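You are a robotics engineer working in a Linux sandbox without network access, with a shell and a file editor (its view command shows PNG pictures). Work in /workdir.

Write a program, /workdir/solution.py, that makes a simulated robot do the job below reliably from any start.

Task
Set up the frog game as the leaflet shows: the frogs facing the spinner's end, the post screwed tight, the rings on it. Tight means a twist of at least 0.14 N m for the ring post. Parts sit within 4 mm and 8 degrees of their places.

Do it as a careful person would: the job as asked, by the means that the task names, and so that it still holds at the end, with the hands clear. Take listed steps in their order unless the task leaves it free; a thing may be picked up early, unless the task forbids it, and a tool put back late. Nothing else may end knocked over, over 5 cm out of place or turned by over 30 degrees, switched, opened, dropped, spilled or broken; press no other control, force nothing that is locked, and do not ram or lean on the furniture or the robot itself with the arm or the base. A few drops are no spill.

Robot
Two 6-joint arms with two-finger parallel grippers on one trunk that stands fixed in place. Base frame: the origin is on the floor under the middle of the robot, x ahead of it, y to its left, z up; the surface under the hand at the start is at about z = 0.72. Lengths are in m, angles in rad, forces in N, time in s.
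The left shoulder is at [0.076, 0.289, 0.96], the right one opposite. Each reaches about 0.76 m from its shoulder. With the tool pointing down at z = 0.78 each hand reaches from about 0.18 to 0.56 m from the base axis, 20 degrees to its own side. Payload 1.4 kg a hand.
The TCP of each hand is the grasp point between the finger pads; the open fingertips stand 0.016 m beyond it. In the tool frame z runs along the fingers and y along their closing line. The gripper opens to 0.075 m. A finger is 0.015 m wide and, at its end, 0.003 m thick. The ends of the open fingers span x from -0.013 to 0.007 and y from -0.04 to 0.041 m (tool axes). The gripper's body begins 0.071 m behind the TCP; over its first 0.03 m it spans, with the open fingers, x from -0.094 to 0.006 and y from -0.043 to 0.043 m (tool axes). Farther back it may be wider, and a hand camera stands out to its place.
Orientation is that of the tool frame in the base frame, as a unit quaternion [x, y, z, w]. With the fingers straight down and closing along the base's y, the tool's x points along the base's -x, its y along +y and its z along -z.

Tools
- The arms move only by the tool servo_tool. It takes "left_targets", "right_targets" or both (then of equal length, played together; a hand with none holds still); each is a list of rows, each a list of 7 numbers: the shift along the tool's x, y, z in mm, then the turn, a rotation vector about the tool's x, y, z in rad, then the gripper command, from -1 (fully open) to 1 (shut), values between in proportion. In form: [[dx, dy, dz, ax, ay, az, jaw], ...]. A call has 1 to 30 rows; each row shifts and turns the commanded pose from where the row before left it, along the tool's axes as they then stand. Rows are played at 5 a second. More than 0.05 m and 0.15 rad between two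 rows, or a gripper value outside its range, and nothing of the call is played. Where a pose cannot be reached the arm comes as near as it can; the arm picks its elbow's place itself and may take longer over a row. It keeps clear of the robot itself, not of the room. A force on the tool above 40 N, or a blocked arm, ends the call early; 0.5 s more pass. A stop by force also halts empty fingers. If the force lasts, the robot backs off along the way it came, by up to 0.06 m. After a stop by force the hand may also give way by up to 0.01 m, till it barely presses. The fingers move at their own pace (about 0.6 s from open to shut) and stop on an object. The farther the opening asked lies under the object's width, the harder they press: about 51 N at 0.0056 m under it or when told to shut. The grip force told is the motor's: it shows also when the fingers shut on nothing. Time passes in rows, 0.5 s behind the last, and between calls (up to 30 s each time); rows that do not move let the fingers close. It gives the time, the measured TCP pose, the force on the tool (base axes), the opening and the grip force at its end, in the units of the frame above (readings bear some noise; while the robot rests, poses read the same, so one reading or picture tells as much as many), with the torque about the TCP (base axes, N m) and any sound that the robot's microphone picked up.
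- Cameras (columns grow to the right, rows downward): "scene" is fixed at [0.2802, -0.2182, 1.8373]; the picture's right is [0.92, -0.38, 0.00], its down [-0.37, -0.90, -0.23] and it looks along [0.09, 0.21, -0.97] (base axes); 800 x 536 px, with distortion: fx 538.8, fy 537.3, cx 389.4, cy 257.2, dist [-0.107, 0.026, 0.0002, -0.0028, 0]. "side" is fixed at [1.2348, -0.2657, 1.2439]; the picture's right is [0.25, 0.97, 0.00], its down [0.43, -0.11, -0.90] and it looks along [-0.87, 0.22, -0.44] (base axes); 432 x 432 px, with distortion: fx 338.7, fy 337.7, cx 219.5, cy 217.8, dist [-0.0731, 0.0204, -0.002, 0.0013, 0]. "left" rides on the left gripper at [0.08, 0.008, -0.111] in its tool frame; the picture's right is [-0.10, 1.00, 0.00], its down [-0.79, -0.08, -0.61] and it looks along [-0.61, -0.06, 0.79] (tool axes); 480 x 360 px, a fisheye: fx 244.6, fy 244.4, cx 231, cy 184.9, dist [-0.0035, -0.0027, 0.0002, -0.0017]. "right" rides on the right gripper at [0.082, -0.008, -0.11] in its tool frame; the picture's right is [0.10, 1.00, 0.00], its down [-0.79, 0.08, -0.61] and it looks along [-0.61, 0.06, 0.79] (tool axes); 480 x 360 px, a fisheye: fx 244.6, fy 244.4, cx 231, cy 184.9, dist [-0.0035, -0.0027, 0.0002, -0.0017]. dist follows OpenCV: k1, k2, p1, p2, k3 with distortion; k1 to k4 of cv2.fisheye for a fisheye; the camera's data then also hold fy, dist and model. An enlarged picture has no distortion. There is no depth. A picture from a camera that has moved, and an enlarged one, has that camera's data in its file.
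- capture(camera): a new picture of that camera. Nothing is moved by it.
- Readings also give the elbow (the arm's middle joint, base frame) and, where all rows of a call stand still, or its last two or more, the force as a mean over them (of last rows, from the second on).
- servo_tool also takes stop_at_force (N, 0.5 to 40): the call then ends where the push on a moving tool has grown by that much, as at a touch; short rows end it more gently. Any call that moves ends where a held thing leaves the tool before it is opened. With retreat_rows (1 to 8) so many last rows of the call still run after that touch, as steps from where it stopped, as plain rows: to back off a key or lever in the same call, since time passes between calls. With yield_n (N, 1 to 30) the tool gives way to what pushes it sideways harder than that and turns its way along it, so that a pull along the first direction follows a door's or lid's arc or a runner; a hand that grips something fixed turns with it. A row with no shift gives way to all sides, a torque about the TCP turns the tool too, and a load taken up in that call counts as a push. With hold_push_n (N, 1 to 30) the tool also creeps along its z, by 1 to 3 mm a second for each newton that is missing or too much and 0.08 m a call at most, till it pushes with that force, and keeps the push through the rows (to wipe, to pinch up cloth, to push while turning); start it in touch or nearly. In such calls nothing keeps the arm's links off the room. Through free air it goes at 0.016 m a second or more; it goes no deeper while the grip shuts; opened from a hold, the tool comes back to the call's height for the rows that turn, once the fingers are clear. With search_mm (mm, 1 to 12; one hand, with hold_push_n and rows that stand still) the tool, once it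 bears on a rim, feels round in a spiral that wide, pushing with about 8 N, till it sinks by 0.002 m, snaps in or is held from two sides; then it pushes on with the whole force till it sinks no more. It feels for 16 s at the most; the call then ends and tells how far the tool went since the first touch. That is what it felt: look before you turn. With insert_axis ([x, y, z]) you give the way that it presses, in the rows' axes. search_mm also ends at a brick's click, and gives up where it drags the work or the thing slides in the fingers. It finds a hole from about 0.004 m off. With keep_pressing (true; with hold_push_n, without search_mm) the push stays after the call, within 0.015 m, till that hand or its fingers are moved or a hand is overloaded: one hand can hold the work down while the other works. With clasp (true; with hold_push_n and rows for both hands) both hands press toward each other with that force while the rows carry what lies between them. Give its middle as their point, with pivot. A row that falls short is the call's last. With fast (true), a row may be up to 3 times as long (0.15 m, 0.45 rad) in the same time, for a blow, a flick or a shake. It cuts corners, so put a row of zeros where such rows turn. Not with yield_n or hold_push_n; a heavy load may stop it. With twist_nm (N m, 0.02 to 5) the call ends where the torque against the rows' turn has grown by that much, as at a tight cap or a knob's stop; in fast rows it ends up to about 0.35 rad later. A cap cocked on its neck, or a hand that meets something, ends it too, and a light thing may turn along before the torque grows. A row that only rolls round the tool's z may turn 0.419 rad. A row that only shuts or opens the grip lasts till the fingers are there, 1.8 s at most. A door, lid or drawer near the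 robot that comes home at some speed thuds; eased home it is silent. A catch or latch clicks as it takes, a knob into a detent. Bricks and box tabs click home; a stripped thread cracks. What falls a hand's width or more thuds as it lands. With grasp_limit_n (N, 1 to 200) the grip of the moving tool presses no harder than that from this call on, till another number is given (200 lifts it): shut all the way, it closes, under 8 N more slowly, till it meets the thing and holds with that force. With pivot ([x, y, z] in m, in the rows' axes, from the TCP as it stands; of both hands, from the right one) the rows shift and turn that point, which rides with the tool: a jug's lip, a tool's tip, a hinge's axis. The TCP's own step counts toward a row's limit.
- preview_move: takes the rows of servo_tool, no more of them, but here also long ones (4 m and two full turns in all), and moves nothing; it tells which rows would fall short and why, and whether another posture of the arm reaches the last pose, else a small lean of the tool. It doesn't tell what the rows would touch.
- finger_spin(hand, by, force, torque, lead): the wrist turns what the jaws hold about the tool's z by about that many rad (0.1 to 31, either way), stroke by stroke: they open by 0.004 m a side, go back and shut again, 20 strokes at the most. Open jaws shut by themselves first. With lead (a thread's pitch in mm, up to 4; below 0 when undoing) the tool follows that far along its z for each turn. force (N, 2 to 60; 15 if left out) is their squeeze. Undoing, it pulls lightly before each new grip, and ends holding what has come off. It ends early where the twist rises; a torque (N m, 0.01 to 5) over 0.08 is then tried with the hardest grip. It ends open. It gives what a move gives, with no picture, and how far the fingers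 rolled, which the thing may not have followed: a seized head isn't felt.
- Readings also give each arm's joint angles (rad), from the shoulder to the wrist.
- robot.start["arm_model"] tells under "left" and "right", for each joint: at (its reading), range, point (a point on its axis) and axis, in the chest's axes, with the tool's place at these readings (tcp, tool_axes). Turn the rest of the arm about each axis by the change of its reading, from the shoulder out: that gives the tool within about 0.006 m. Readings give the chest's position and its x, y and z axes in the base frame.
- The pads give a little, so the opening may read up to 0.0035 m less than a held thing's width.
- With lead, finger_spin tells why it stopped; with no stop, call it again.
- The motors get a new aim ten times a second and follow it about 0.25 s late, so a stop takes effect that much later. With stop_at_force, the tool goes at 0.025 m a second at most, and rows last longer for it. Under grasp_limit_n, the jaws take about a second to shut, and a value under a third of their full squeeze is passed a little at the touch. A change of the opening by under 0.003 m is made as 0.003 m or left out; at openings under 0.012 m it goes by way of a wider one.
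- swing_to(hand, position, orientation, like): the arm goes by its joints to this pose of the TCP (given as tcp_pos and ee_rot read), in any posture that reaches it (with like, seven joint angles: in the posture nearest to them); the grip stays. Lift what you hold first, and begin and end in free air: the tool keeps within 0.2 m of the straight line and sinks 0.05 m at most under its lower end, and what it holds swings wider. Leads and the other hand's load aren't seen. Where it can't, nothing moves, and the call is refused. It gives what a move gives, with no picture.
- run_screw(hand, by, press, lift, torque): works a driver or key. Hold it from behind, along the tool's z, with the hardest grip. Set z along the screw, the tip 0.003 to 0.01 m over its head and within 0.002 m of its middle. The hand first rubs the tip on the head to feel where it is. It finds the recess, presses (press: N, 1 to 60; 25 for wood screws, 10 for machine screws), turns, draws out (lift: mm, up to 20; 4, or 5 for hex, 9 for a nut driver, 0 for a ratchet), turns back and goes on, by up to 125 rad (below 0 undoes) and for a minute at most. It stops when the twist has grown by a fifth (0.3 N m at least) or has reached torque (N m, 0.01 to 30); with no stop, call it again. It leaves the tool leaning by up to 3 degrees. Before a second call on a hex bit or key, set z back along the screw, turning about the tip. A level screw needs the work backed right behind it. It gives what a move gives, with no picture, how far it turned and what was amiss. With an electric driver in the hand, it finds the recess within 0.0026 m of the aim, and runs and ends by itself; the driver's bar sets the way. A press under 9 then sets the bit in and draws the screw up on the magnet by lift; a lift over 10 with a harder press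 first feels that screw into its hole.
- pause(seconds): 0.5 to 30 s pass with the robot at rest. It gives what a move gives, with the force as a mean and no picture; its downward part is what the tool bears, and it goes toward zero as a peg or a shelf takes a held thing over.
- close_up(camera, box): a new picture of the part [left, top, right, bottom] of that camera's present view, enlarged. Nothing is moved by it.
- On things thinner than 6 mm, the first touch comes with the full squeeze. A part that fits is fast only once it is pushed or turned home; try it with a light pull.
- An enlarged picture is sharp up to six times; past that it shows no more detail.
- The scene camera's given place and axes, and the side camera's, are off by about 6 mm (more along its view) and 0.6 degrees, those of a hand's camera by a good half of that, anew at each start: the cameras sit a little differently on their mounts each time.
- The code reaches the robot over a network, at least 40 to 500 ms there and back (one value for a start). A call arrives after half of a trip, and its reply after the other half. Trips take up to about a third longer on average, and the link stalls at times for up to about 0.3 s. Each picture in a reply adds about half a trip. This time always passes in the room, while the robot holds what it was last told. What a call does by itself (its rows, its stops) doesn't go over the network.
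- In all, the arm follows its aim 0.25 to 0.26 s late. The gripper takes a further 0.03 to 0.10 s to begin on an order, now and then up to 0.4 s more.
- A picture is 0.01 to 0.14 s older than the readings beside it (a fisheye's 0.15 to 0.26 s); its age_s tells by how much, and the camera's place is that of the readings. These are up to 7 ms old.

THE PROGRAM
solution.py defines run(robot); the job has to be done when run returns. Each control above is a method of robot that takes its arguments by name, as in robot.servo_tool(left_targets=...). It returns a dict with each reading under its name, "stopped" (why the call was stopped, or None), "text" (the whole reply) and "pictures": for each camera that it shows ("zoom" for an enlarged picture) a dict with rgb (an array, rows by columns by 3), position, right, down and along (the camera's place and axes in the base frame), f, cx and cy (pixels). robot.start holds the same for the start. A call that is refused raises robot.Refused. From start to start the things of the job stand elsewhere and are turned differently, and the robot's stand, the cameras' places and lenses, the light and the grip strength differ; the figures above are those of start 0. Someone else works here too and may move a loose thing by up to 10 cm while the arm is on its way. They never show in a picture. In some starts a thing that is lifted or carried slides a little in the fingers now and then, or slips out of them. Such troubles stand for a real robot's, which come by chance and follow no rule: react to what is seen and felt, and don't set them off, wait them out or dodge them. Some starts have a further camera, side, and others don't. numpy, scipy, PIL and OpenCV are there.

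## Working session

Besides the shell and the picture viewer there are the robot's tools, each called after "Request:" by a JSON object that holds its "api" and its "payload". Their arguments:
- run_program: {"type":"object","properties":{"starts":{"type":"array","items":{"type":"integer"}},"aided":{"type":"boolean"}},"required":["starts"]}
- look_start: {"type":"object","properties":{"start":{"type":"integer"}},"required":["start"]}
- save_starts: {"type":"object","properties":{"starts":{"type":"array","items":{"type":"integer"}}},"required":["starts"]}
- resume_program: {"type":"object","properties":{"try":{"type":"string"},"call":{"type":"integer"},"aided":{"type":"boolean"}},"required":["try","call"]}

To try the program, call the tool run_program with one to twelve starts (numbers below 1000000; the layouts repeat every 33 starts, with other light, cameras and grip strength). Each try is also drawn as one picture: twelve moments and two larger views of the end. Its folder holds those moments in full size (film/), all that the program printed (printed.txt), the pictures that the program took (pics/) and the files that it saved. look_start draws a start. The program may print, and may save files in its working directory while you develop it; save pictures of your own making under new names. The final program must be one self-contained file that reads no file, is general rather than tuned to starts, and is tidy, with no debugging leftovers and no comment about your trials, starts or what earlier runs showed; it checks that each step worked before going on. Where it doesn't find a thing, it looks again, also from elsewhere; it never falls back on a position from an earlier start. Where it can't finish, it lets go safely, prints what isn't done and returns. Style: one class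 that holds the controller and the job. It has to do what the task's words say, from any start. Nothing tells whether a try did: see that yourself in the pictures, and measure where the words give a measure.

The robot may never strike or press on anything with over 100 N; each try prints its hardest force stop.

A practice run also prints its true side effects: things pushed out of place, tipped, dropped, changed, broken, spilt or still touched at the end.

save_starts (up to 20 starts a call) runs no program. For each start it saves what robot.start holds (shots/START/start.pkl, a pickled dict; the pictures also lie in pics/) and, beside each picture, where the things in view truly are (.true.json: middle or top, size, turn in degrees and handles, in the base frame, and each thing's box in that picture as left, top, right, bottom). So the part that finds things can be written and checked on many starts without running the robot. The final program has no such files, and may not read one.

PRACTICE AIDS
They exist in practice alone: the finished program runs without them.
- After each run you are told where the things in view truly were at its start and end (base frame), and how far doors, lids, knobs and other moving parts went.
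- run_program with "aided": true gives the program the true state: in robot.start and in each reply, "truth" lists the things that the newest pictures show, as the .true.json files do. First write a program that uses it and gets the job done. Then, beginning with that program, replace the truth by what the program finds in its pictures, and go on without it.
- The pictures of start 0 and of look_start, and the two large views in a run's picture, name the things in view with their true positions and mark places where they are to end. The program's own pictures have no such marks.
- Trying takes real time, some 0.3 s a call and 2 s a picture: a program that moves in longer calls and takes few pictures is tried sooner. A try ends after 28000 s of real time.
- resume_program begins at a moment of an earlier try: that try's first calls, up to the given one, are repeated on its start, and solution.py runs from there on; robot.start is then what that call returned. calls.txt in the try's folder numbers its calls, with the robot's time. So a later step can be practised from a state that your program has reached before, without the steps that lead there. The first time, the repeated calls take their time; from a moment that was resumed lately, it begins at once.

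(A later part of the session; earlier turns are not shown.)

```bash
cd /workdir && awk -F'[][ ]' '$2>=88 && $2<=152' runs/060_start44/trace.txt | cut -c1-160; echo;  awk -F'[][ ]' '$2>=88 && $2<=112' runs/060_start40/trace.txt | cut -c1-160;  echo; awk -F'[][ ]' '$2>=418 && $2<=445' runs/060_start40/trace.txt | cut -c1-160; echo;  awk -F'[][ ]' '$2>=490 && $2<=510' runs/060_start44/trace.txt | cut -c1-160
```

```text
[88 163s] upright  low=[ 3.1   1.5  14.81] high=[ 3.15  0.28 10.8 ] rot=[-0.03  1.26  0.39] sides=[-1 -1]
[89 165s] home     low=[2.91 0.61 1.17] high=[ 2.94 -1.28 -1.44] rot=[0.15 0.82 0.59] sides=[-1 -1]
[93 171s] locate tray sup=0.86 n=263 sh=0.30 off=[-1.46 -1.53  0.42  0.18  0.08  0.41]
[93 171s] inspect sup=0.96 n=212 sh=0.83 off=[-0.53  0.05 -0.19 -0.31 -0.19  0.13]
[93 171s]   other sup=0.84 n=197 sh=0.78 off=[ -0.16 -10.16  17.64   1.94  -2.31  -1.18] z=[0.55 0.35 0.51] astray=False
[93 171s] plan divider hand=right cost=2.14 rest=False tilt=34.0 rough=False
[95 176s] locate divider sup=1.00 n=241 sh=0.95 off=[-0.77  0.14 -0.12  0.08  0.42  0.11]
[97 181s] edge-on sup=0.89 n=184 sh=1.00 off=[ 1.47  2.01  1.86 -0.52 -0.09  0.34]
[101 186s] at grip index=30 closing=90.0 miss=[-0.13 -0.23  0.07  0.24 -0.07 -0.08]
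[102 187s] shut width=5.0 force=54.0 miss=[ 0.28 -0.66  0.31  0.14 -0.   -0.02]
[105 193s] TROUBLE the right hand has met something 
[108 197s] held divider sup=0.69 n=66 sh=0.61 off=[-1.64  0.38 -0.17  0.33  0.46  0.23] slid=False
[108 197s] locate tray sup=0.85 n=517 sh=0.55 off=[ 1.04 -0.19  1.25  0.21 -0.23  0.4 ]
[108 197s] watch none 
[113 204s] over     low=[ 0.79 -4.01 31.33] high=[ 0.83 -5.62 34.93] rot=[-20.59  -1.03  -0.71] sides=[-1  1]
[114 206s] landed   low=[ 1.28 -5.57 28.87] high=[ 1.31 -7.78 31.6 ] rot=[-20.99  -0.72  -0.85] sides=[-1  1]
[115 208s] corner   low=[ 2.92 -5.35 27.91] high=[ 2.95 -8.   29.92] rot=[-20.94  -0.48  -0.94] sides=[-1  1]
[116 209s] level    low=[ 3.32 -5.9  28.69] high=[ 3.35 -8.79 26.83] rot=[-21.45   0.75  -0.79] sides=[-1  1]
[117 211s] edge     low=[ 2.56 -5.81 28.95] high=[ 2.58 -7.95 27.35] rot=[-20.93   0.62  -0.57] sides=[-1  1]
[118 213s] upright  low=[ 3.11 -6.5  30.23] high=[ 3.15 -9.16 27.44] rot=[-0.37  0.88 -0.84] sides=[-1  1]
[122 218s] held divider sup=0.56 n=74 sh=0.63 off=[-0.59  0.07 -1.81  0.29  0.17  0.03] slid=False
[122 218s] locate tray sup=0.84 n=537 sh=0.59 off=[-0.65  0.98  0.56  0.28 -0.13 -0.18]
[124 225s] locate tray sup=0.83 n=451 sh=0.46 off=[ 1.6  -3.23  0.18  0.17 -0.13  0.23]
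[125 232s] watch sup=0.79 n=232 sh=0.92 off=[ -0.07   0.05 -14.96   0.17   8.66  -0.15]
[127 234s] held divider sup=0.76 n=55 sh=0.95 off=[-0.65 -1.17  0.48 -0.41  0.29 -0.54] slid=False
[127 234s] locate tray sup=0.84 n=473 sh=0.52 off=[-0.39 -0.69  0.44  0.32 -0.12 -0.03]
[129 236s] held divider sup=0.76 n=55 sh=0.95 off=[-0.68 -1.02  0.54 -0.42  0.27 -0.46] slid=False
[129 236s] locate tray sup=0.84 n=483 sh=0.53 off=[ 0.01  0.24  0.49  0.29 -0.1   0.04]
[131 238s] over     low=[-2.98 -2.72 31.63] high=[-2.91 -5.14 36.12] rot=[20.19  1.27 -1.  ] sides=[ 1 -1]
[132 240s] landed   low=[-1.83 -2.08 25.76] high=[-1.78 -4.12 29.49] rot=[20.18  1.05 -0.84] sides=[ 1 -1]
[133 242s] corner   low=[ 0.74  0.75 24.01] high=[ 0.8  -1.16 28.36] rot=[19.89  1.25 -0.83] sides=[ 1 -1]
[134 243s] level    low=[ 0.32 -0.01 24.46] high=[ 0.35 -1.74 26.69] rot=[20.06  0.6  -0.66] sides=[ 1 -1]
[135 245s] edge     low=[-0.01  0.72 24.99] high=[-0.   -0.57 25.73] rot=[20.32  0.16 -0.44] sides=[ 1 -1]
[136 247s] upright  low=[-0.48 -1.89 28.  ] high=[-0.48 -1.57 28.5 ] rot=[0.54 0.16 0.1 ] sides=[ 1 -1]
[140 252s] held divider sup=0.86 n=57 sh=0.95 off=[-0.87 -0.75  0.53 -0.53  0.33 -0.31] slid=False
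[140 252s] locate tray sup=0.80 n=459 sh=0.49 off=[ 0.65 -0.46  1.59  0.21 -0.19  0.26]
[140 252s] watch none 
[141 254s] over     low=[-2.92 -2.64 31.24] high=[-2.85 -4.72 35.88] rot=[-19.7    1.34   0.9 ] sides=[1 1]
[142 255s] landed   low=[-3.7  -1.99 23.69] high=[-3.61 -4.14 28.95] rot=[-19.87   1.52   0.96] sides=[1 1]
[143 257s] corner   low=[-0.85 -3.1  22.08] high=[-0.72 -5.13 28.74] rot=[-20.82   1.96   1.01] sides=[1 1]
[144 259s] level    low=[-0.15 -1.23 24.54] high=[-0.13 -3.85 26.22] rot=[-20.67   0.37   0.91] sides=[1 1]
[145 260s] edge     low=[-1.36  0.54 23.26] high=[-1.35  0.25 24.14] rot=[-19.92   0.26   0.14] sides=[1 1]
[146 262s] upright  low=[-2.43  1.73 16.75] high=[-2.41  1.07 18.76] rot=[0.42 0.63 0.2 ] sides=[1 1]
[147 264s] home     low=[-1.23  0.17  0.57] high=[-1.23  0.4   0.79] rot=[ 0.67  0.07 -0.07] sides=[1 1]
[151 270s] locate tray sup=0.87 n=329 sh=0.35 off=[-2.88 -1.28 -1.21  0.22 -0.01  0.29]
[151 270s] inspect sup=1.00 n=201 sh=0.79 off=[ 0.3  -0.17 -0.03 -0.4  -0.17  0.02]
[151 270s]   other sup=0.89 n=199 sh=0.78 off=[-3.97 -2.43  3.04  0.08 -0.85 -0.53] z=[0.27 0.26 0.33] astray=False
[151 270s] plan leg hand=left cost=2.34 rest=False tilt=42.0 rough=False

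[89 164s] locate divider sup=1.00 n=240 sh=0.94 off=[ 1.34 -0.79  2.55 -0.25 -0.49  0.2 ]
[91 169s] edge-on sup=0.83 n=99 sh=0.98 off=[ 0.12  2.94 -0.1   0.25  0.35  0.52]
[92 171s] at grip index=55 closing=90.0 miss=[-0.73  0.25  0.84 -0.07 -0.01  0.13]
[93 172s] shut width=5.1 force=52.1 miss=[-1.    0.42  0.92 -0.14 -0.01  0.01]
[96 177s] held divider sup=0.31 n=66 sh=1.00 off=[-0.72 -0.49  3.62 -0.31  0.44  0.01] slid=False
[96 177s] locate tray sup=0.89 n=311 sh=0.34 off=[ 0.48  2.11  0.53  0.25  0.04 -0.25]
[98 183s] locate tray sup=0.91 n=661 sh=0.67 off=[-0.8  -1.9  -0.92  0.08 -0.08 -0.25]
[99 188s] watch sup=0.83 n=231 sh=0.91 off=[ 0.07 -0.47 -4.66 -0.85 -0.59  0.18]
[103 193s] over     low=[-3.08 -2.89 30.63] high=[-2.98 -5.81 35.83] rot=[-20.02  -1.46  -1.2 ] sides=[-1  1]
[104 194s] landed   low=[-4.81 -2.04 26.18] high=[-4.7  -3.36 32.5 ] rot=[-20.19  -1.9   -0.76] sides=[-1  1]
[105 196s] corner   low=[ 2.56 -0.33 22.3 ] high=[ 2.64 -3.13 27.08] rot=[-20.43  -1.33  -1.14] sides=[-1  1]
[106 198s] level    low=[ 2.81 -0.81 22.73] high=[ 2.84 -4.   22.95] rot=[-20.63   0.11  -1.  ] sides=[-1  1]
[107 200s] edge     low=[ 2.    0.22 21.99] high=[ 2.    0.22 20.8 ] rot=[-20.4    0.37   0.07] sides=[-1  1]
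[108 202s] upright  low=[ 2.68  1.15 20.36] high=[ 2.7   0.8  17.79] rot=[-0.19  0.81 -0.11] sides=[-1  1]
[109 203s] home     low=[ 2.32  0.05 -0.13] high=[ 2.33 -0.06 -1.7 ] rot=[-0.05  0.49 -0.04] sides=[-1  1]

[418 803s] held back board sup=0.84 n=105 sh=0.91 off=[ 0.41  1.42 -1.77 -0.24 -0.42 -1.12] slid=False
[418 803s] locate deck sup=0.74 n=468 sh=0.36 off=[ 0.86  0.8  -0.27  0.49  0.15 -0.17]
[423 809s] over     low=[-5.11 -3.52 25.82] high=[-4.99 -5.44 31.93] rot=[20.29  1.92 -1.  ] sides=[ 1 -1]
[424 810s] landed   low=[-3.81 -6.59 20.35] high=[-3.67 -9.53 26.78] rot=[20.82  1.96 -1.37] sides=[ 1 -1]
[425 813s] corner   low=[ 27.35 -11.21  -0.08] high=[ 27.93 -24.5   -4.7 ] rot=[19.94 -2.32 -4.17] sides=[ 1 -1]
[426 814s] level    low=[ 28.77 -11.85  -0.38] high=[ 29.83 -26.27 -12.69] rot=[20.56 -4.99 -4.07] sides=[ 1 -1]
[427 816s] edge     low=[ 26.62 -12.21  -1.23] high=[ 27.43 -23.33 -13.6 ] rot=[20.54 -4.81 -2.97] sides=[ 1 -1]
[428 818s] upright  low=[ 22.49 -11.86  -3.38] high=[ 23.03 -19.97 -14.16] rot=[ 1.35 -3.67 -2.7 ] sides=[ 1 -1]
[432 823s] held back board sup=0.86 n=109 sh=0.87 off=[ 3.28  2.16 -0.91 -0.05 -0.79 -1.4 ] slid=False
[432 823s] locate deck sup=0.80 n=540 sh=0.39 off=[-0.83 -0.82  0.88  0.34  0.26  0.17]
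[432 823s] watch none 
[434 826s] held back board sup=0.90 n=106 sh=0.81 off=[ 2.32  1.74 -1.05 -0.03 -0.6  -1.18] slid=False
[434 826s] locate deck sup=0.74 n=556 sh=0.41 off=[0.39 0.66 0.13 0.42 0.15 0.18]
[439 832s] over     low=[-1.65 -0.9  25.31] high=[-1.56 -3.53 30.26] rot=[19.66 -1.5   1.16] sides=[-1 -1]
[440 834s] landed   low=[-0.36 -0.76 24.21] high=[-0.3  -4.24 27.11] rot=[20.06 -0.76  1.33] sides=[-1 -1]
[441 836s] corner   low=[ 3.01  1.92 23.52] high=[ 3.07 -1.8  26.57] rot=[20.27 -0.79  1.42] sides=[-1 -1]
[442 838s] level    low=[ 1.89 -0.23 22.03] high=[ 1.92 -3.22 20.15] rot=[20.55  0.81  0.88] sides=[-1 -1]
[443 839s] edge     low=[-2.28  0.4  15.11] high=[-2.28  0.24 14.75] rot=[19.79  0.13  0.03] sides=[-1 -1]
[444 841s] upright  low=[-6.9  -2.13  0.42] high=[-6.84 -0.46  4.84] rot=[ 0.1  -1.49 -0.56] sides=[-1 -1]
[445 843s] home     low=[-4.39 -1.74 -3.67] high=[-4.36 -0.72 -0.63] rot=[ 0.15 -1.03 -0.34] sides=[-1 -1]

[490 888s] locate spinner sup=0.91 n=194 sh=1.00 off=[-0.76 -3.12  0.25  0.28  0.46 -0.06]
[493 892s] at grip index=5 closing=0.0 miss=[-0.53 -0.22  0.45  0.01  0.08 -0.16]
[494 894s] shut width=52.8 force=54.0 miss=[-0.58  0.69  0.88 -0.12 -0.07 -0.03]
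[497 901s] held spinner sup=0.86 n=170 sh=0.91 off=[ 0.02  1.78  0.05 -0.82  0.08  0.02] slid=False
[497 901s] locate deck sup=0.83 n=897 sh=0.72 off=[ 0.08 -0.76  0.84  0.1  -0.17  0.06]
[497 901s] watch none 
[498 904s] over     off=[-0.26 -0.59 22.22 -0.38 -0.1   0.1 ]
[499 906s] landed   off=[-2.17  0.68  7.85  0.29  0.25  0.1 ]
[500 907s] home     off=[-1.74  1.11  0.61  0.55  0.16  0.07]
[504 913s] locate deck sup=0.78 n=255 sh=0.17 off=[-0.3  -2.07 -0.75 -0.12 -0.1   0.46]
[504 913s] inspect sup=0.94 n=187 sh=0.92 off=[-1.14  0.   -0.5   0.67  0.28 -0.56]
[504 913s]   other sup=0.96 n=188 sh=0.92 off=[-1.22 -0.3   0.5   1.83  0.93 -0.4 ] z=[0.45 1.17 0.63] astray=False
[504 913s] plan back board hand=right cost=4.05 rest=False tilt=66.0 rough=False
[506 917s] locate back board sup=0.95 n=248 sh=0.92 off=[ 0.57  1.19  1.38 -0.15  0.33  0.22]
[508 922s] edge-on sup=0.78 n=67 sh=0.66 off=[ 0.1  -0.46 -0.25 -0.53  0.08  0.55]
```

```bash
cd /workdir && ls && wc -l src/*.py && cat src/i_job.py
```

```text
build.py
dev
old
pics
runs
shots
solution.py
src
start0
trace.txt
w
   266 src/a_geom.py
   166 src/b_parts.py
   280 src/c_vision.py
   100 src/d_arm.py
   220 src/e_kinds.py
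   238 src/f_control.py
   338 src/g_look.py
   554 src/h_handle.py
   192 src/i_job.py
  2354 total
    # ------------------------------------------------------------ the job

    def make_step(self, name, base, place):
        """A step of the leaflet. The hand needs room at each pose of its sweep, and lift over that."""
        kind = self.kinds[name]
        depth = {**ENTRIES, **LOWERINGS}[name][0] * MM
        firm = kind.costs < ROUGH
        step = Record(kind=kind, base={'tray': self.tray, 'deck': self.deck}[base], place=place, seat=place, part=None,
                      depth=depth, lift=depth + 0.012, grips=np.flatnonzero(firm), sweep=[np.eye(4)], tries=0)
        if name == 'post':
            step.grips = np.flatnonzero(firm & (kind.grips[:, 2, 2] < -0.999) & (kind.grips[:, 2, 3] > 0.05))
            step.sweep, step.twists = [spin(-Z * angle) for angle in np.linspace(-0.1, STROKE, 4)], []
        if name == 'ring':
            step.place, step.depth = at(*STUD + Z * 47), 27 * MM
        if name == 'spinner':
            step.depth = 10 * MM
        return step

    def holder(self):
        return next((arm for arm in self.arms if arm.held), None)

    def loose(self, name):
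        return [thing for thing in self.things if thing.kind.name == name and not thing.placed]

    def pick_up(self, plan):
        self.note('plan ' + plan.thing.kind.name, hand=plan.arm.hand, cost=plan.cost, rest=plan.rest is not None,
                  tilt=np.degrees(np.arccos(-(plan.thing.T @ plan.thing.kind.grips[plan.grip])[2, 2])), rough=plan.thing.kind.costs[plan.grip] >= ROUGH)
        arm = plan.arm
        if self.grasp(arm, plan.thing, plan.grip):
            arm.rest = plan.rest
            if plan.rest is None:
                arm.grip = arm.taken = arm.grip @ inverse(plan.turn)
            self.lift(arm)

    def take(self, step):
        """Picks up the part for a step that is easiest to get."""
        loose = self.loose(step.kind.name)
        if step.part and step.part.lost:
            self.find_again(step.part)
        elif all(thing.lost for thing in loose):
            self.find_again(loose[0])
        loose = [step.part] if step.part and not step.part.lost else [thing for thing in loose if not thing.lost]
        if not loose:
            raise RuntimeError(f'no {step.kind.name} was found')
        plan = min((self.plan(thing, step) for thing in loose), key=lambda plan: plan.cost)
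        if not np.isfinite(plan.cost):
            raise RuntimeError(f'no way was found to take the {step.kind.name} to its place')
        step.part = plan.thing
        self.pick_up(plan)

    def plan_rescue(self):
        """A plan to fetch a loose part that the game would shield once it stands; None if there is no such part."""
        game = [relief(self.kinds[name].model, self.tray.T @ (DECK @ place if base == 'deck' else place))
                for name, base, place in STEPS]
        for name in SMALL_PARTS[1:]:
            for thing in (thing for thing in self.loose(name) if not thing.lost):
                now, later = [self.rate_picks(thing, self.maps([thing], more)).min() for more in ((), game)]
                if later > now + 4:
                    plan = self.plan(thing, self.make_step(*next(row for row in STEPS if row[0] == name)), game)
                    if np.isfinite(plan.cost):
                        return plan

    def clear_back(self):
        """Does what is next needed to fetch such parts; gives whether none is left."""
        arm = self.holder()
        plan = None if arm else self.plan_rescue()
        if arm:
            self.set_down(arm, arm.rest)
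        elif plan:
            self.pick_up(plan)
        return not (arm or plan)

    def place_tray(self):
        """Drags the tray once, if the boards could not be put in well as it stands; gives whether it stands well."""
        if self.tray.lost:
            self.find_again(self.tray)
        pull = self.plan_drag()
        if pull:
            self.note('pull', hand=pull.arm.hand, point=pull.point / MM, way=pull.way / MM, cost=pull.cost)
        if pull and self.grasp(pull.arm, self.tray, pull.grip):
            self.drag(pull.arm, pull.point, pull.way)
            self.find_again(self.tray)
            self.note('dragged', moved=gap(self.home, self.tray.T) / ([MM] * 3 + [DEG] * 3))
        return pull is None

    def put(self, arm, step):
        """One try at putting the held part in its place; gives whether it was then seen there."""
        thing, name = arm.held, step.kind.name
        step.tries += 1
        arm.failures += 1 if step.kind.face.any() or name == 'deck' else 2
        if not (self.insert if name in ENTRIES else self.lower)(arm, step):
            return False
        if name == 'post':
            return self.screw_on(step)
        if name == 'ring':
            self.lower_ring(arm, step)
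        self.let_go(arm, step.base.T @ step.seat)
        thing.placed = self.inspect(arm, thing, step)
        return thing.placed

    def advance(self, step):
        """Does what a step needs next; gives whether the step is then done."""
        arm = self.holder()
        if step.base.lost:
            self.find_again(step.base)
        elif step.part and step.part.placed:
            if not step.part.lost:
                return self.screw_on(step)
            self.find_again(step.part)
        elif not arm:
            self.take(step)
        elif arm.rest is not None:
            self.set_down(arm, arm.rest)
        else:
            self.take_over(arm)
            return self.put(arm, step)
        return False

    def recover(self):
        """Lets go of what is fast on the game, notes what has left a hand, and puts back what is not held well."""
        arm = self.holder()
        if arm and arm.held.placed:
            self.let_go(arm, arm.held.T)
        elif arm and arm.width < EMPTY:
            thing, arm.held, arm.bias = arm.held, None, arm.idle_bias
            T = self.tool(arm) @ arm.grip
            fell_back = np.linalg.norm((T - arm.source)[:2, 3]) < 0.015
            thing.T, thing.lost = arm.source if fell_back else resting(thing.kind, T), True
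        elif arm and (arm.unsure or self.slipped(arm) or arm.failures > 7):
            arm.unsure = True
            if arm.failures > 7:
                self.wear_out(arm, arm.held, arm.index)
            self.put_back(arm)

    def persist(self, action, *arguments):
        """Repeats an action till it reports that it is done, and gets over the troubles that come up."""
        troubles = []
        for _ in range(30):
            try:
                self.recover()
                if action(*arguments):
                    return
            except RuntimeError as trouble:
                troubles.append(str(trouble))
                self.note('TROUBLE ' + str(trouble))
                self.read(self.robot.pause(seconds=1))
                for arm in self.arms:
                    arm.failures += 3
                if len(troubles) > 8 or troubles.count(troubles[-1]) > 3:
                    raise
        raise RuntimeError('many tries have failed')

    def complete(self, row):
        if not self.deck.placed:
            self.persist(self.clear_back)
        self.persist(self.advance, self.make_step(*row))

    def prepare(self):
        self.survey()
        focus = self.missing()[0].T[:2, 3]
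        self.search_scene(focus)
        for arm in self.arms:
            self.calibrate(arm)
        self.search_by_hand(focus)
        self.mark_mat()

    def retire(self):
        """Frees the hands and takes them clear; gives whether they are."""
        if self.holder():
            self.put_back(self.holder())
        for arm in self.arms:
            self.park(arm)
        return True

    def run(self):
        left = list(STEPS)
        try:
            self.prepare()
            self.persist(self.place_tray)
            while left:
                self.complete(left[0])
                del left[0]
        except (RuntimeError, self.robot.Refused) as trouble:
            print(f'Stopped, as {trouble}. Not done:', ', '.join(name for name, _, _ in left))
        try:
            self.persist(self.retire)
        except (RuntimeError, self.robot.Refused) as trouble:
            print(f'The hands are not clear, as {trouble}.')


def run(robot):
    FrogGame(robot).run()
```

```bash
cd /workdir && cat src/g_look.py
```

```text
    # ------------------------------------------------------------ looking

    def shoot(self, arm, points):
        """An enlarged picture of these points, by an arm's camera or, with no arm, by the scene camera."""
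        name = arm.hand if arm else 'scene'
        camera = self.tool(arm) @ arm.mount if arm else self.scene
        reply = self.robot.close_up(camera=name, box=zoom_box(self.lenses[name], apply(inverse(camera), points)))
        return make_view(reply['pictures']['zoom'], camera)

    def add(self, name, T, lost=False, rack=None):
        """Takes a thing, and the name of its rack, into the books; a lost one is first looked for at T."""
        kind = self.kinds[name]
        self.things.append(Record(kind=kind, T=T, lost=lost, fallen=False, placed=name == 'tray', rack=rack,
                                  relief=None, wear={hand: np.zeros(len(kind.grips)) for hand in HANDS}))
        return self.things[-1]

    def standing(self, without=()):
        """The things whose places are known and that no hand holds."""
        without = [id(thing) for thing in (*without, *[arm.held for arm in self.arms])]
        return [thing for thing in self.things if not thing.lost and id(thing) not in without]

    def missing(self):
        return [thing for thing in self.things if thing.lost]

    def fingers(self, arm):
        return fingers_shape(round(max(arm.width, 0) / MM * 2) / 2), self.tool(arm)

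    def screens(self, arm, without=()):
        """All that may hide something from a camera."""
        found = [(thing.kind.model, thing.T) for thing in self.standing(without)]
        for one in self.arms if arm else ():
            if one is arm or not one.parked:
                found.append(self.fingers(one))
                if one.held and not any(one.held is thing for thing in without):
                    found.append((one.held.kind.model, self.tool(one) @ one.grip))
        return found

    def update(self, thing, seen, about):
        """Shifts and turns a thing on its level to where a point of it was seen; the game or a rack moves as one."""
        before, after = apply(thing.T, about), apply(seen, about)
        change = shift(*after[:2]) @ spin(Z * turn_of(seen @ thing.T.T)[2]) @ shift(*-before[:2])
        game = thing.placed and (thing is self.tray or thing is self.deck)
        for other in self.things:
            if other is thing or (game and other.placed) or (thing.rack and other.rack == thing.rack):
                other.T = change @ other.T

    def locate(self, arm, view, thing, reach):
        """Fits a standing thing: where it is thought to be or, if that suits less well, within reach of there."""
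        kind = thing.kind
        screens = self.screens(arm, [thing])
        height, tilt = (0.8, 0.3) if thing.placed else (1.5, 0.8)
        step = 1.0 if kind.name == 'ring' else np.degrees(0.005 / kind.radius)
        trust = spread((3, 3, height), (tilt, tilt, step / 2))
        fit = refine(view, kind.model, thing.T, thing.T, in_frame(trust, thing.T), screens)
        if fit.support < 0.88:
            count = int(min(reach / 0.008, 180 / step))
            guesses = turned(thing.T, step * np.arange(-count, count + 1), kind.middle)
            moved = hunt(view, kind.model, guesses, reach, trust, screens, step)
            fit = moved if moved.support > fit.support + 0.02 else fit
        fit.good = fit.support > KNOWN and fit.count > 25
        self.note('locate ' + kind.name, view, kind.model, fit, screens, off=gap(thing.T, fit.T) / ([MM] * 3 + [DEG] * 3))
        return fit

    def see_base(self, arm, view, base):
        """The pose at which an arm sees the tray or the deck, or None; the deck stands in for a tray that it hides."""
        shown = base
        if self.deck.placed and len(seen_edges(view, base.kind.model, base.T, self.screens(arm, [base])).uv) < 120:
            shown = self.deck
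        fit = self.locate(arm, view, shown, 0.015)
        return fit.T @ inverse(shown.T) @ base.T if fit.good else None

    def lose(self, thing):
        thing.lost = True
        raise RuntimeError(f'the {thing.kind.name} is not seen where it was')

    def find_large(self, view, name, middle, height, yaw, model=None, without=()):
        """Finds a large thing in the scene camera's overview: first about where it is looked for, then all over."""
        model, screens = model or self.kinds[name].model, self.screens(None, without)
        for places, angles in (([(0, -0.1), (0, 0.1)], np.arange(-25, 26, 5)),
                               (itertools.product((-0.12, 0.12), (-0.45, -0.15, 0.15, 0.45)), np.arange(0, 360, 5))):
            guesses = [T for place in places for T in turned(pose((*np.add(middle, place), height)), yaw + angles)]
            fit = hunt(view, model, guesses, 0.17, spread((30, 30, 8), (0.6, 0.6, 8)), screens, 5)
            if fit.support > 0.42:
                close = self.shoot(None, around(apply(fit.T, model.corners), 0.03))
                fit = refine(close, model, fit.T, fit.T, spread((10, 10, 8), (0.6, 0.6, 2)), screens)
                if fit.support > 0.55:
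                    return upright(pose(on_level(close, fit.T[:3, 3], height), fit.T[:3, :3]))
        raise RuntimeError(f'the {name} was not found')

    def overview(self):
        for arm in self.arms:
            self.park(arm)
        return self.shoot(None, np.array(list(itertools.product((0.22, 0.7), (-0.45, 0.58), [TABLE]))))

    def survey(self):
        """Finds the tray, the deck and the two racks with what stands in them."""
        view = self.overview()
        self.tray = self.add('tray', self.find_large(view, 'tray', (0.48, 0.05), TABLE + 2 * MM, -90))
        self.home, middle = self.tray.T, self.tray.T[:2, 3]
        T = self.find_large(view, 'deck', middle + (0, 0.3), TABLE + 30 * MM, -90)
        self.deck = self.add('deck', T, rack='stand')
        self.add('stand', T, rack='stand')
        T = self.find_large(view, 'full rack', middle + (0.05, -0.25), TABLE, 0)
        for name, y, z in [('rack', 0, 0)] + [(name, y, 6) for name, y in RACKED]:
            self.add(name, T @ at(0, y, z), rack='rack')
        T = self.find_large(view, 'full leg rack', middle + (-0.15, 0.27), TABLE, -90)
        for name, x, z in [('leg rack', 0, 0)] + [('leg', x, 5) for x in LEG_SLOTS]:
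            self.add(name, T @ at(x, 0, z), rack='leg rack')
        for name in (name for name, _, _ in STEPS if name in SMALL_PARTS):
            self.add(name, pose((*middle - (0.05, 0.27), TABLE)), lost=True)

    def find_moved(self, group):
        """Finds a large thing anew, or a rack with what stands in it; gives whether it has moved."""
        first, old = group[0], group[0].T
        model = first.kind.model if len(group) == 1 else shape(
            [block(apply(inverse(old) @ thing.T, hull) / MM, thing.kind.stuff, pitch=3)
             for thing in group for hull in thing.kind.model.hulls[:None if thing is first else 1]])
        T = self.find_large(self.overview(), first.kind.name, old[:2, 3], old[2, 3], heading(old) / DEG, model,
                            [thing for thing in self.things if thing.placed and first.placed] + group)
        self.update(first, T, np.zeros(3))
        return np.abs(apply(T, model.corners) - apply(old, model.corners)).max() > 0.015

    def find_again(self, thing):
        """Looks for a lost thing: where it was, from another side, then round about."""
        skin = apply(thing.T, thing.kind.skin)
        arm = self.go_and_see(skin, max(0.24, 2 * thing.kind.radius), [arm for arm in self.arms if not arm.held],
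                              avoid=[(self.tool(arm) @ arm.mount)[:3, 3] for arm in self.arms],
                              face=thing.T[:3, :3] @ thing.kind.face)
        if arm:
            view = self.shoot(arm, around(skin, 0.11))
            fit = self.locate(arm, view, thing, 0.03)
            if fit.good and not self.overlaps(thing.kind, fit.T, [t for t in self.things if t.placed and thing.placed]):
                self.update(thing, fit.T, thing.kind.middle)
                thing.lost = False
                return
        if thing is self.tray or thing is self.deck:
            self.find_moved([self.deck if self.deck.placed else thing])
            thing.lost = False
            return
        if thing.rack and self.find_moved([other for other in self.things if other.rack == thing.rack]):
            thing.lost = False
            return
        thing.placed, thing.rack, thing.fallen = False, None, True
        if arm:
            self.spot(view, self.screens(arm))
            self.in_vain.append(skin.mean(0)[:2])
        if thing.lost:
            self.search_scene(thing.T[:2, 3])
            self.search_by_hand(thing.T[:2, 3])

    def spot(self, view, screens):
        """Finds the lost things that a picture shows loose on the table; it is wary where a hand has looked in vain."""
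        for stuff in sorted({thing.kind.stuff for thing in self.missing()}):
            radii = [thing.kind.radius for thing in self.missing() if thing.kind.stuff == stuff]
            for ray in seeds(view, stuff, max(min(radii), 0.018), screens)[:4 + len(radii)]:
                place = on_level(view, view.camera[:3, 3] + ray, TABLE)
                best, least = None, KNOWN + 0.07 * sum(np.linalg.norm(old - place[:2]) < 0.05 for old in self.in_vain)
                for thing in {thing.kind.name: thing for thing in self.missing()}.values():
                    kind = thing.kind
                    if kind.stuff == stuff and (best is None or best[1].support < 0.68):
                        fit = self.fit_on_table(view, kind, kind.rests + kind.falls * thing.fallen, ray, screens)
                        if fit.share > 0.45 and fit.support > least + 0.3 * (1 - fit.share) and (
                                best is None or fit.support > best[1].support):
                            best = thing, fit
                if best and not self.overlaps(best[0].kind, best[1].T):
                    thing, fit = best
                    thing.T, thing.lost = resting(thing.kind, fit.T, view=view), False
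                    screens = screens + [(thing.kind.model, thing.T)]
                    self.note('spot ' + thing.kind.name, view, thing.kind.model, fit, at=thing.T[:3, 3] / MM)

    def overlaps(self, kind, T, without=()):
        """Whether a thing at T would take up the room of one that is known."""
        core = apply(T, kind.middle + 0.6 * (kind.skin - kind.middle))
        return any(np.mean(outside(model, apply(inverse(U), core)) < -0.8 * MM) > 0.15
                   for model, U in self.screens(None, without))

    def fit_on_table(self, view, kind, rests, ray, screens):
        """The best fit of a kind, in any of these rests and turned any way, about where a ray meets the table."""
        fits = []
        for rest in rests:
            middle = apply(rest, kind.middle)
            place = on_level(view, view.camera[:3, 3] + ray, TABLE + middle[2])
            if not framed(view, place, 0.02):
                return NO_FIT
            period = next((a for a in (15, 60, 90, 180) if alike(kind, rest, spin(Z * a * DEG) @ rest)), 360)
            step = period / np.ceil(period * DEG * kind.radius / 0.007)
            guesses = turned(pose(place - middle) @ rest, np.arange(0, period, step), kind.middle)
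            fits.append(hunt(view, kind.model, guesses, 0.02, spread((10, 10, 4), (1.5, 1.5, 10)), screens, step))
        return max(fits, key=lambda fit: fit.support)

    def open_spots(self, focus):
        """Spots all over the free part of the table, and how far each is from the focus."""
        xs, ys = np.arange(0.2, 0.77, 0.02), np.arange(-0.56, 0.6, 0.02)
        spots = np.array(list(itertools.product(xs, ys, [TABLE + 0.01])))
        spots = spots[headroom(self.maps(), spots)[2] > 0]
        return spots, np.linalg.norm(spots[:, :2] - focus, axis=1)

    def search_scene(self, focus):
        """Looks for the lost things by the scene camera, from the focus outward."""
        for arm in self.arms:
            self.park(arm)
        spots, far = self.open_spots(focus)
        left = np.ones(len(spots), bool)
        while self.missing() and np.count_nonzero(left & (far < 0.36)) > 8:
            middle = spots[left & (np.linalg.norm(spots - spots[left][np.argmin(far[left])], axis=1) < 0.2)].mean(0)
            view = self.shoot(None, around(middle, 0.17))
            self.note('search', view)
            self.spot(view, self.screens(None))
            left &= ~framed(view, spots, 0.035) & (np.linalg.norm(spots - middle, axis=1) > 0.1)

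    def search_by_hand(self, focus):
        """The same by the hands' cameras, first where the scene camera cannot see."""
        spots, far = self.open_spots(focus)
        for left in (~self.in_sight(spots, self.scene[:3, 3]) & (far < 0.45), np.ones(len(spots), bool)):
            for _ in range(6):
                if self.missing() and left.any():
                    crowd = (np.linalg.norm(spots[left, None] - spots[left], axis=2) < 0.07).sum(1)
                    middle = spots[left][np.argmax(crowd * (1 - far[left]))]
                    left = left & (np.linalg.norm(spots - middle, axis=1) > 0.05)
                    arm = self.go_and_see(around(middle, 0.04), 0.28)
                    if arm:
                        view = self.shoot(arm, around(middle, 0.15))
                        self.note('search', view)
                        self.spot(view, self.screens(arm))
                        left &= ~(framed(view, spots, 0.035) & self.in_sight(spots, view.camera[:3, 3]))

    def in_sight(self, points, eye, without=(), more=()):
        seen = np.ones(len(points), bool)
        for model, T in (*self.screens(None, without), *more):
            seen &= ~hidden(model, apply(inverse(T), points), apply(inverse(T), eye), 2 * MM)
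        return seen

    def go_and_see(self, points, distance, arms=None, without=(), avoid=(), face=np.zeros(3), beside=None):
        """Takes a hand's camera to where it sees most of these points, and a face with that normal; gives that arm.

        The other arm makes way, unless it is given as beside: then this one keeps to its own side and looks from
        lower down, past that hand.
        """
        options, hands = [], [self.fingers(beside)] if beside else []
        for arm in arms or self.arms:
            tools, joints = self.viewpoints(arm, points.mean(0), (distance, 1.25 * distance), low=bool(beside))
            sights = tools[:, :3, :3] @ SIGHT
            costs = (0.3 * np.abs(joints - arm.q).max(1) + 3 * np.abs(sights[:, 2] + (0.6 if beside else 1))
                     + 0.5 * arm.parked + 10 * np.maximum(0.5 - np.abs(sights @ face), 0))
            if beside:
                reach = SIDE[arm.hand] * (tools[:, 1, :3] @ arm.body.points.T + tools[:, 1, 3:])
                taken = SIDE[arm.hand] * np.r_[apply(self.tool(beside), beside.body.points), points][:, 1]
                costs[(reach.min(1) < taken.max() + 0.045) | (np.abs(sights @ face) < 0.48)] = np.inf
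            for k in np.argsort(costs)[:min(60, np.isfinite(costs).sum()):2]:
                eye = (tools[k] @ arm.mount)[:3, 3]
                unseen = 1 - self.in_sight(points, eye, without, hands).mean()
                again = sum(np.linalg.norm(eye - old) < 0.08 for old in avoid)
                if unseen < 0.7 or not beside:
                    options.append((costs[k] + 6 * unseen + 3 * again, len(options), arm, tools[k]))
        if options:
            _, _, arm, tool = min(options)
            if not beside:
                self.take_over(arm)
            self.travel(arm, tool)
            return arm

    def viewpoints(self, arm, point, distances, margin=0.03, sight=SIGHT, low=False):
        """Tool poses in free air from which a line of sight of the arm's camera meets a point, and their joints."""
        toward = point - arm_base(arm.hand)
        swing = turn(Z * np.arctan2(toward[1], toward[0]))
        tools = []
        for tilt, lean, roll in itertools.product(range(0, 61, 15), (-24, 0, 24), range(-100, 101, 25)):
            axes = swing @ turn(-Y * tilt * DEG) @ turn(X * lean * DEG) @ turn(Z * roll * DEG) @ DOWN
            tools += [pose(point - axes @ (arm.mount[:3, 3] + distance * sight), axes) for distance in distances]
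        tools = np.array(tools)
        q, room = self.joints(arm, tools)
        good = (room > 0.12) & ((tools[:, :3, :3] @ sight)[:, 2] < (-0.35 if low else -0.6))
        good[good] = self.clearance(arm, tools[good], self.maps(), OPEN)[2] > margin
        return tools[good], q[good]

    def fit_mount(self, arm):
        """Finds how the hand's camera truly sits, from where it sees the fingers."""
        model, tool = self.fingers(arm)
        view = self.shoot(arm, apply(tool, around(model.rows[:, :3], 0.008)))
        fits = [hunt(view, model, [pose(view.camera[:3, 2] * depth * MM) @ tool], 6 * MM, spread(3, 0.4), level=False)
                for depth in (-6, -3, 0, 3, 6)]
        fit = max(fits, key=lambda fit: fit.support)
        self.note('mount', view, model, fit, at=(inverse(fit.T) @ view.camera)[:3, 3] / MM)
        if fit.support > arm.mount_support:
            arm.mount, arm.mount_support = inverse(fit.T) @ view.camera, fit.support

    def solve_errors(self, arm, sightings):
        """Fits the joints' offsets and the pose of the arm's base to camera poses; gives each sighting's misfit."""
        errors = np.zeros(11)
        for _ in range(5):
            arm.offsets = errors[:6]
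            arm.base = pose(arm_base(arm.hand) + errors[6:9], turn(np.r_[errors[9:], 0])) @ pose(-arm_base(arm.hand))
            info = np.diag(1 / np.repeat((0.06, 0.015, 0.015), (6, 3, 2)) ** 2)
            pull, misfits = -info @ errors, []
            for q, camera in sightings:
                tool, seen = self.tool(arm, q), camera @ inverse(arm.mount)
                miss = np.r_[(seen - tool)[:3, 3], turn_of(seen @ tool.T)] / SIGHTING
                J = error_slopes(arm.hand, q + arm.offsets)
                info, pull = info + J.T @ J, pull + J.T @ miss
                misfits.append(np.linalg.norm(miss))
            errors = errors + np.linalg.solve(info, pull)
        return info, misfits

    def calibrate(self, arm):
        """Finds the errors of an arm's readings by looking at the tray from several sides."""
        self.take_over(arm)
        tray, sightings, tried = self.tray, [], []
        middle = apply(tray.T, (0, 0, 20 * MM))
        while len(tried) < 12:
            info, misfits = self.solve_errors(arm, sightings)
            if len(sightings) >= 5:
                self.note('misfits', m=np.array(misfits), off=arm.offsets * 1e3, base=gap(np.eye(4), arm.base) * 1e3)
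                if max(misfits) < 5 and arm.mount_support > 0.55:
                    return
                del sightings[int(np.argmax(misfits))]
                continue
            for_mount = bool(sightings) and arm.mount_support < 0.85
            if for_mount:
                tools, joints = self.viewpoints(arm, middle - 12 * MM * Z, (0.23, 0.26), sight=unit(-arm.mount[:3, 3]))
            else:
                tools, joints = self.viewpoints(arm, middle, (0.25, 0.3), 0.03 if sightings else 0.05)
            gains = [np.linalg.slogdet(info + J.T @ J)[1] - 0.6 * np.abs(q - arm.q).max()
                     - 9 * sum(np.abs(q - old).max() < 0.3 for old in tried)
                     for q in joints for J in [error_slopes(arm.hand, q)]]
            best = int(np.argmax(gains))
            tried.append(joints[best])
            self.travel(arm, tools[best], 52 * MM)
            if for_mount:
                self.fit_mount(arm)
            view = self.shoot(arm, apply(tray.T, tray.kind.model.corners))
            away = unit(middle - view.camera[:3, 3])
            guesses = [pose(away * depth * MM) @ T for depth in range(-24, 25, 12)
                       for T in turned(tray.T, range(-8, 9, 4))]
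            fit = hunt(view, tray.kind.model, guesses, 0.06, spread(20, 4), self.screens(arm, [tray]), 4, level=False)
            self.note('cal', view, tray.kind.model, fit)
            if fit.support > 0.72 and fit.share > 0.25:
                sightings.append((arm.q, tray.T @ inverse(fit.T) @ view.camera))
        raise RuntimeError(f'the {arm.hand} arm could not be calibrated')
```

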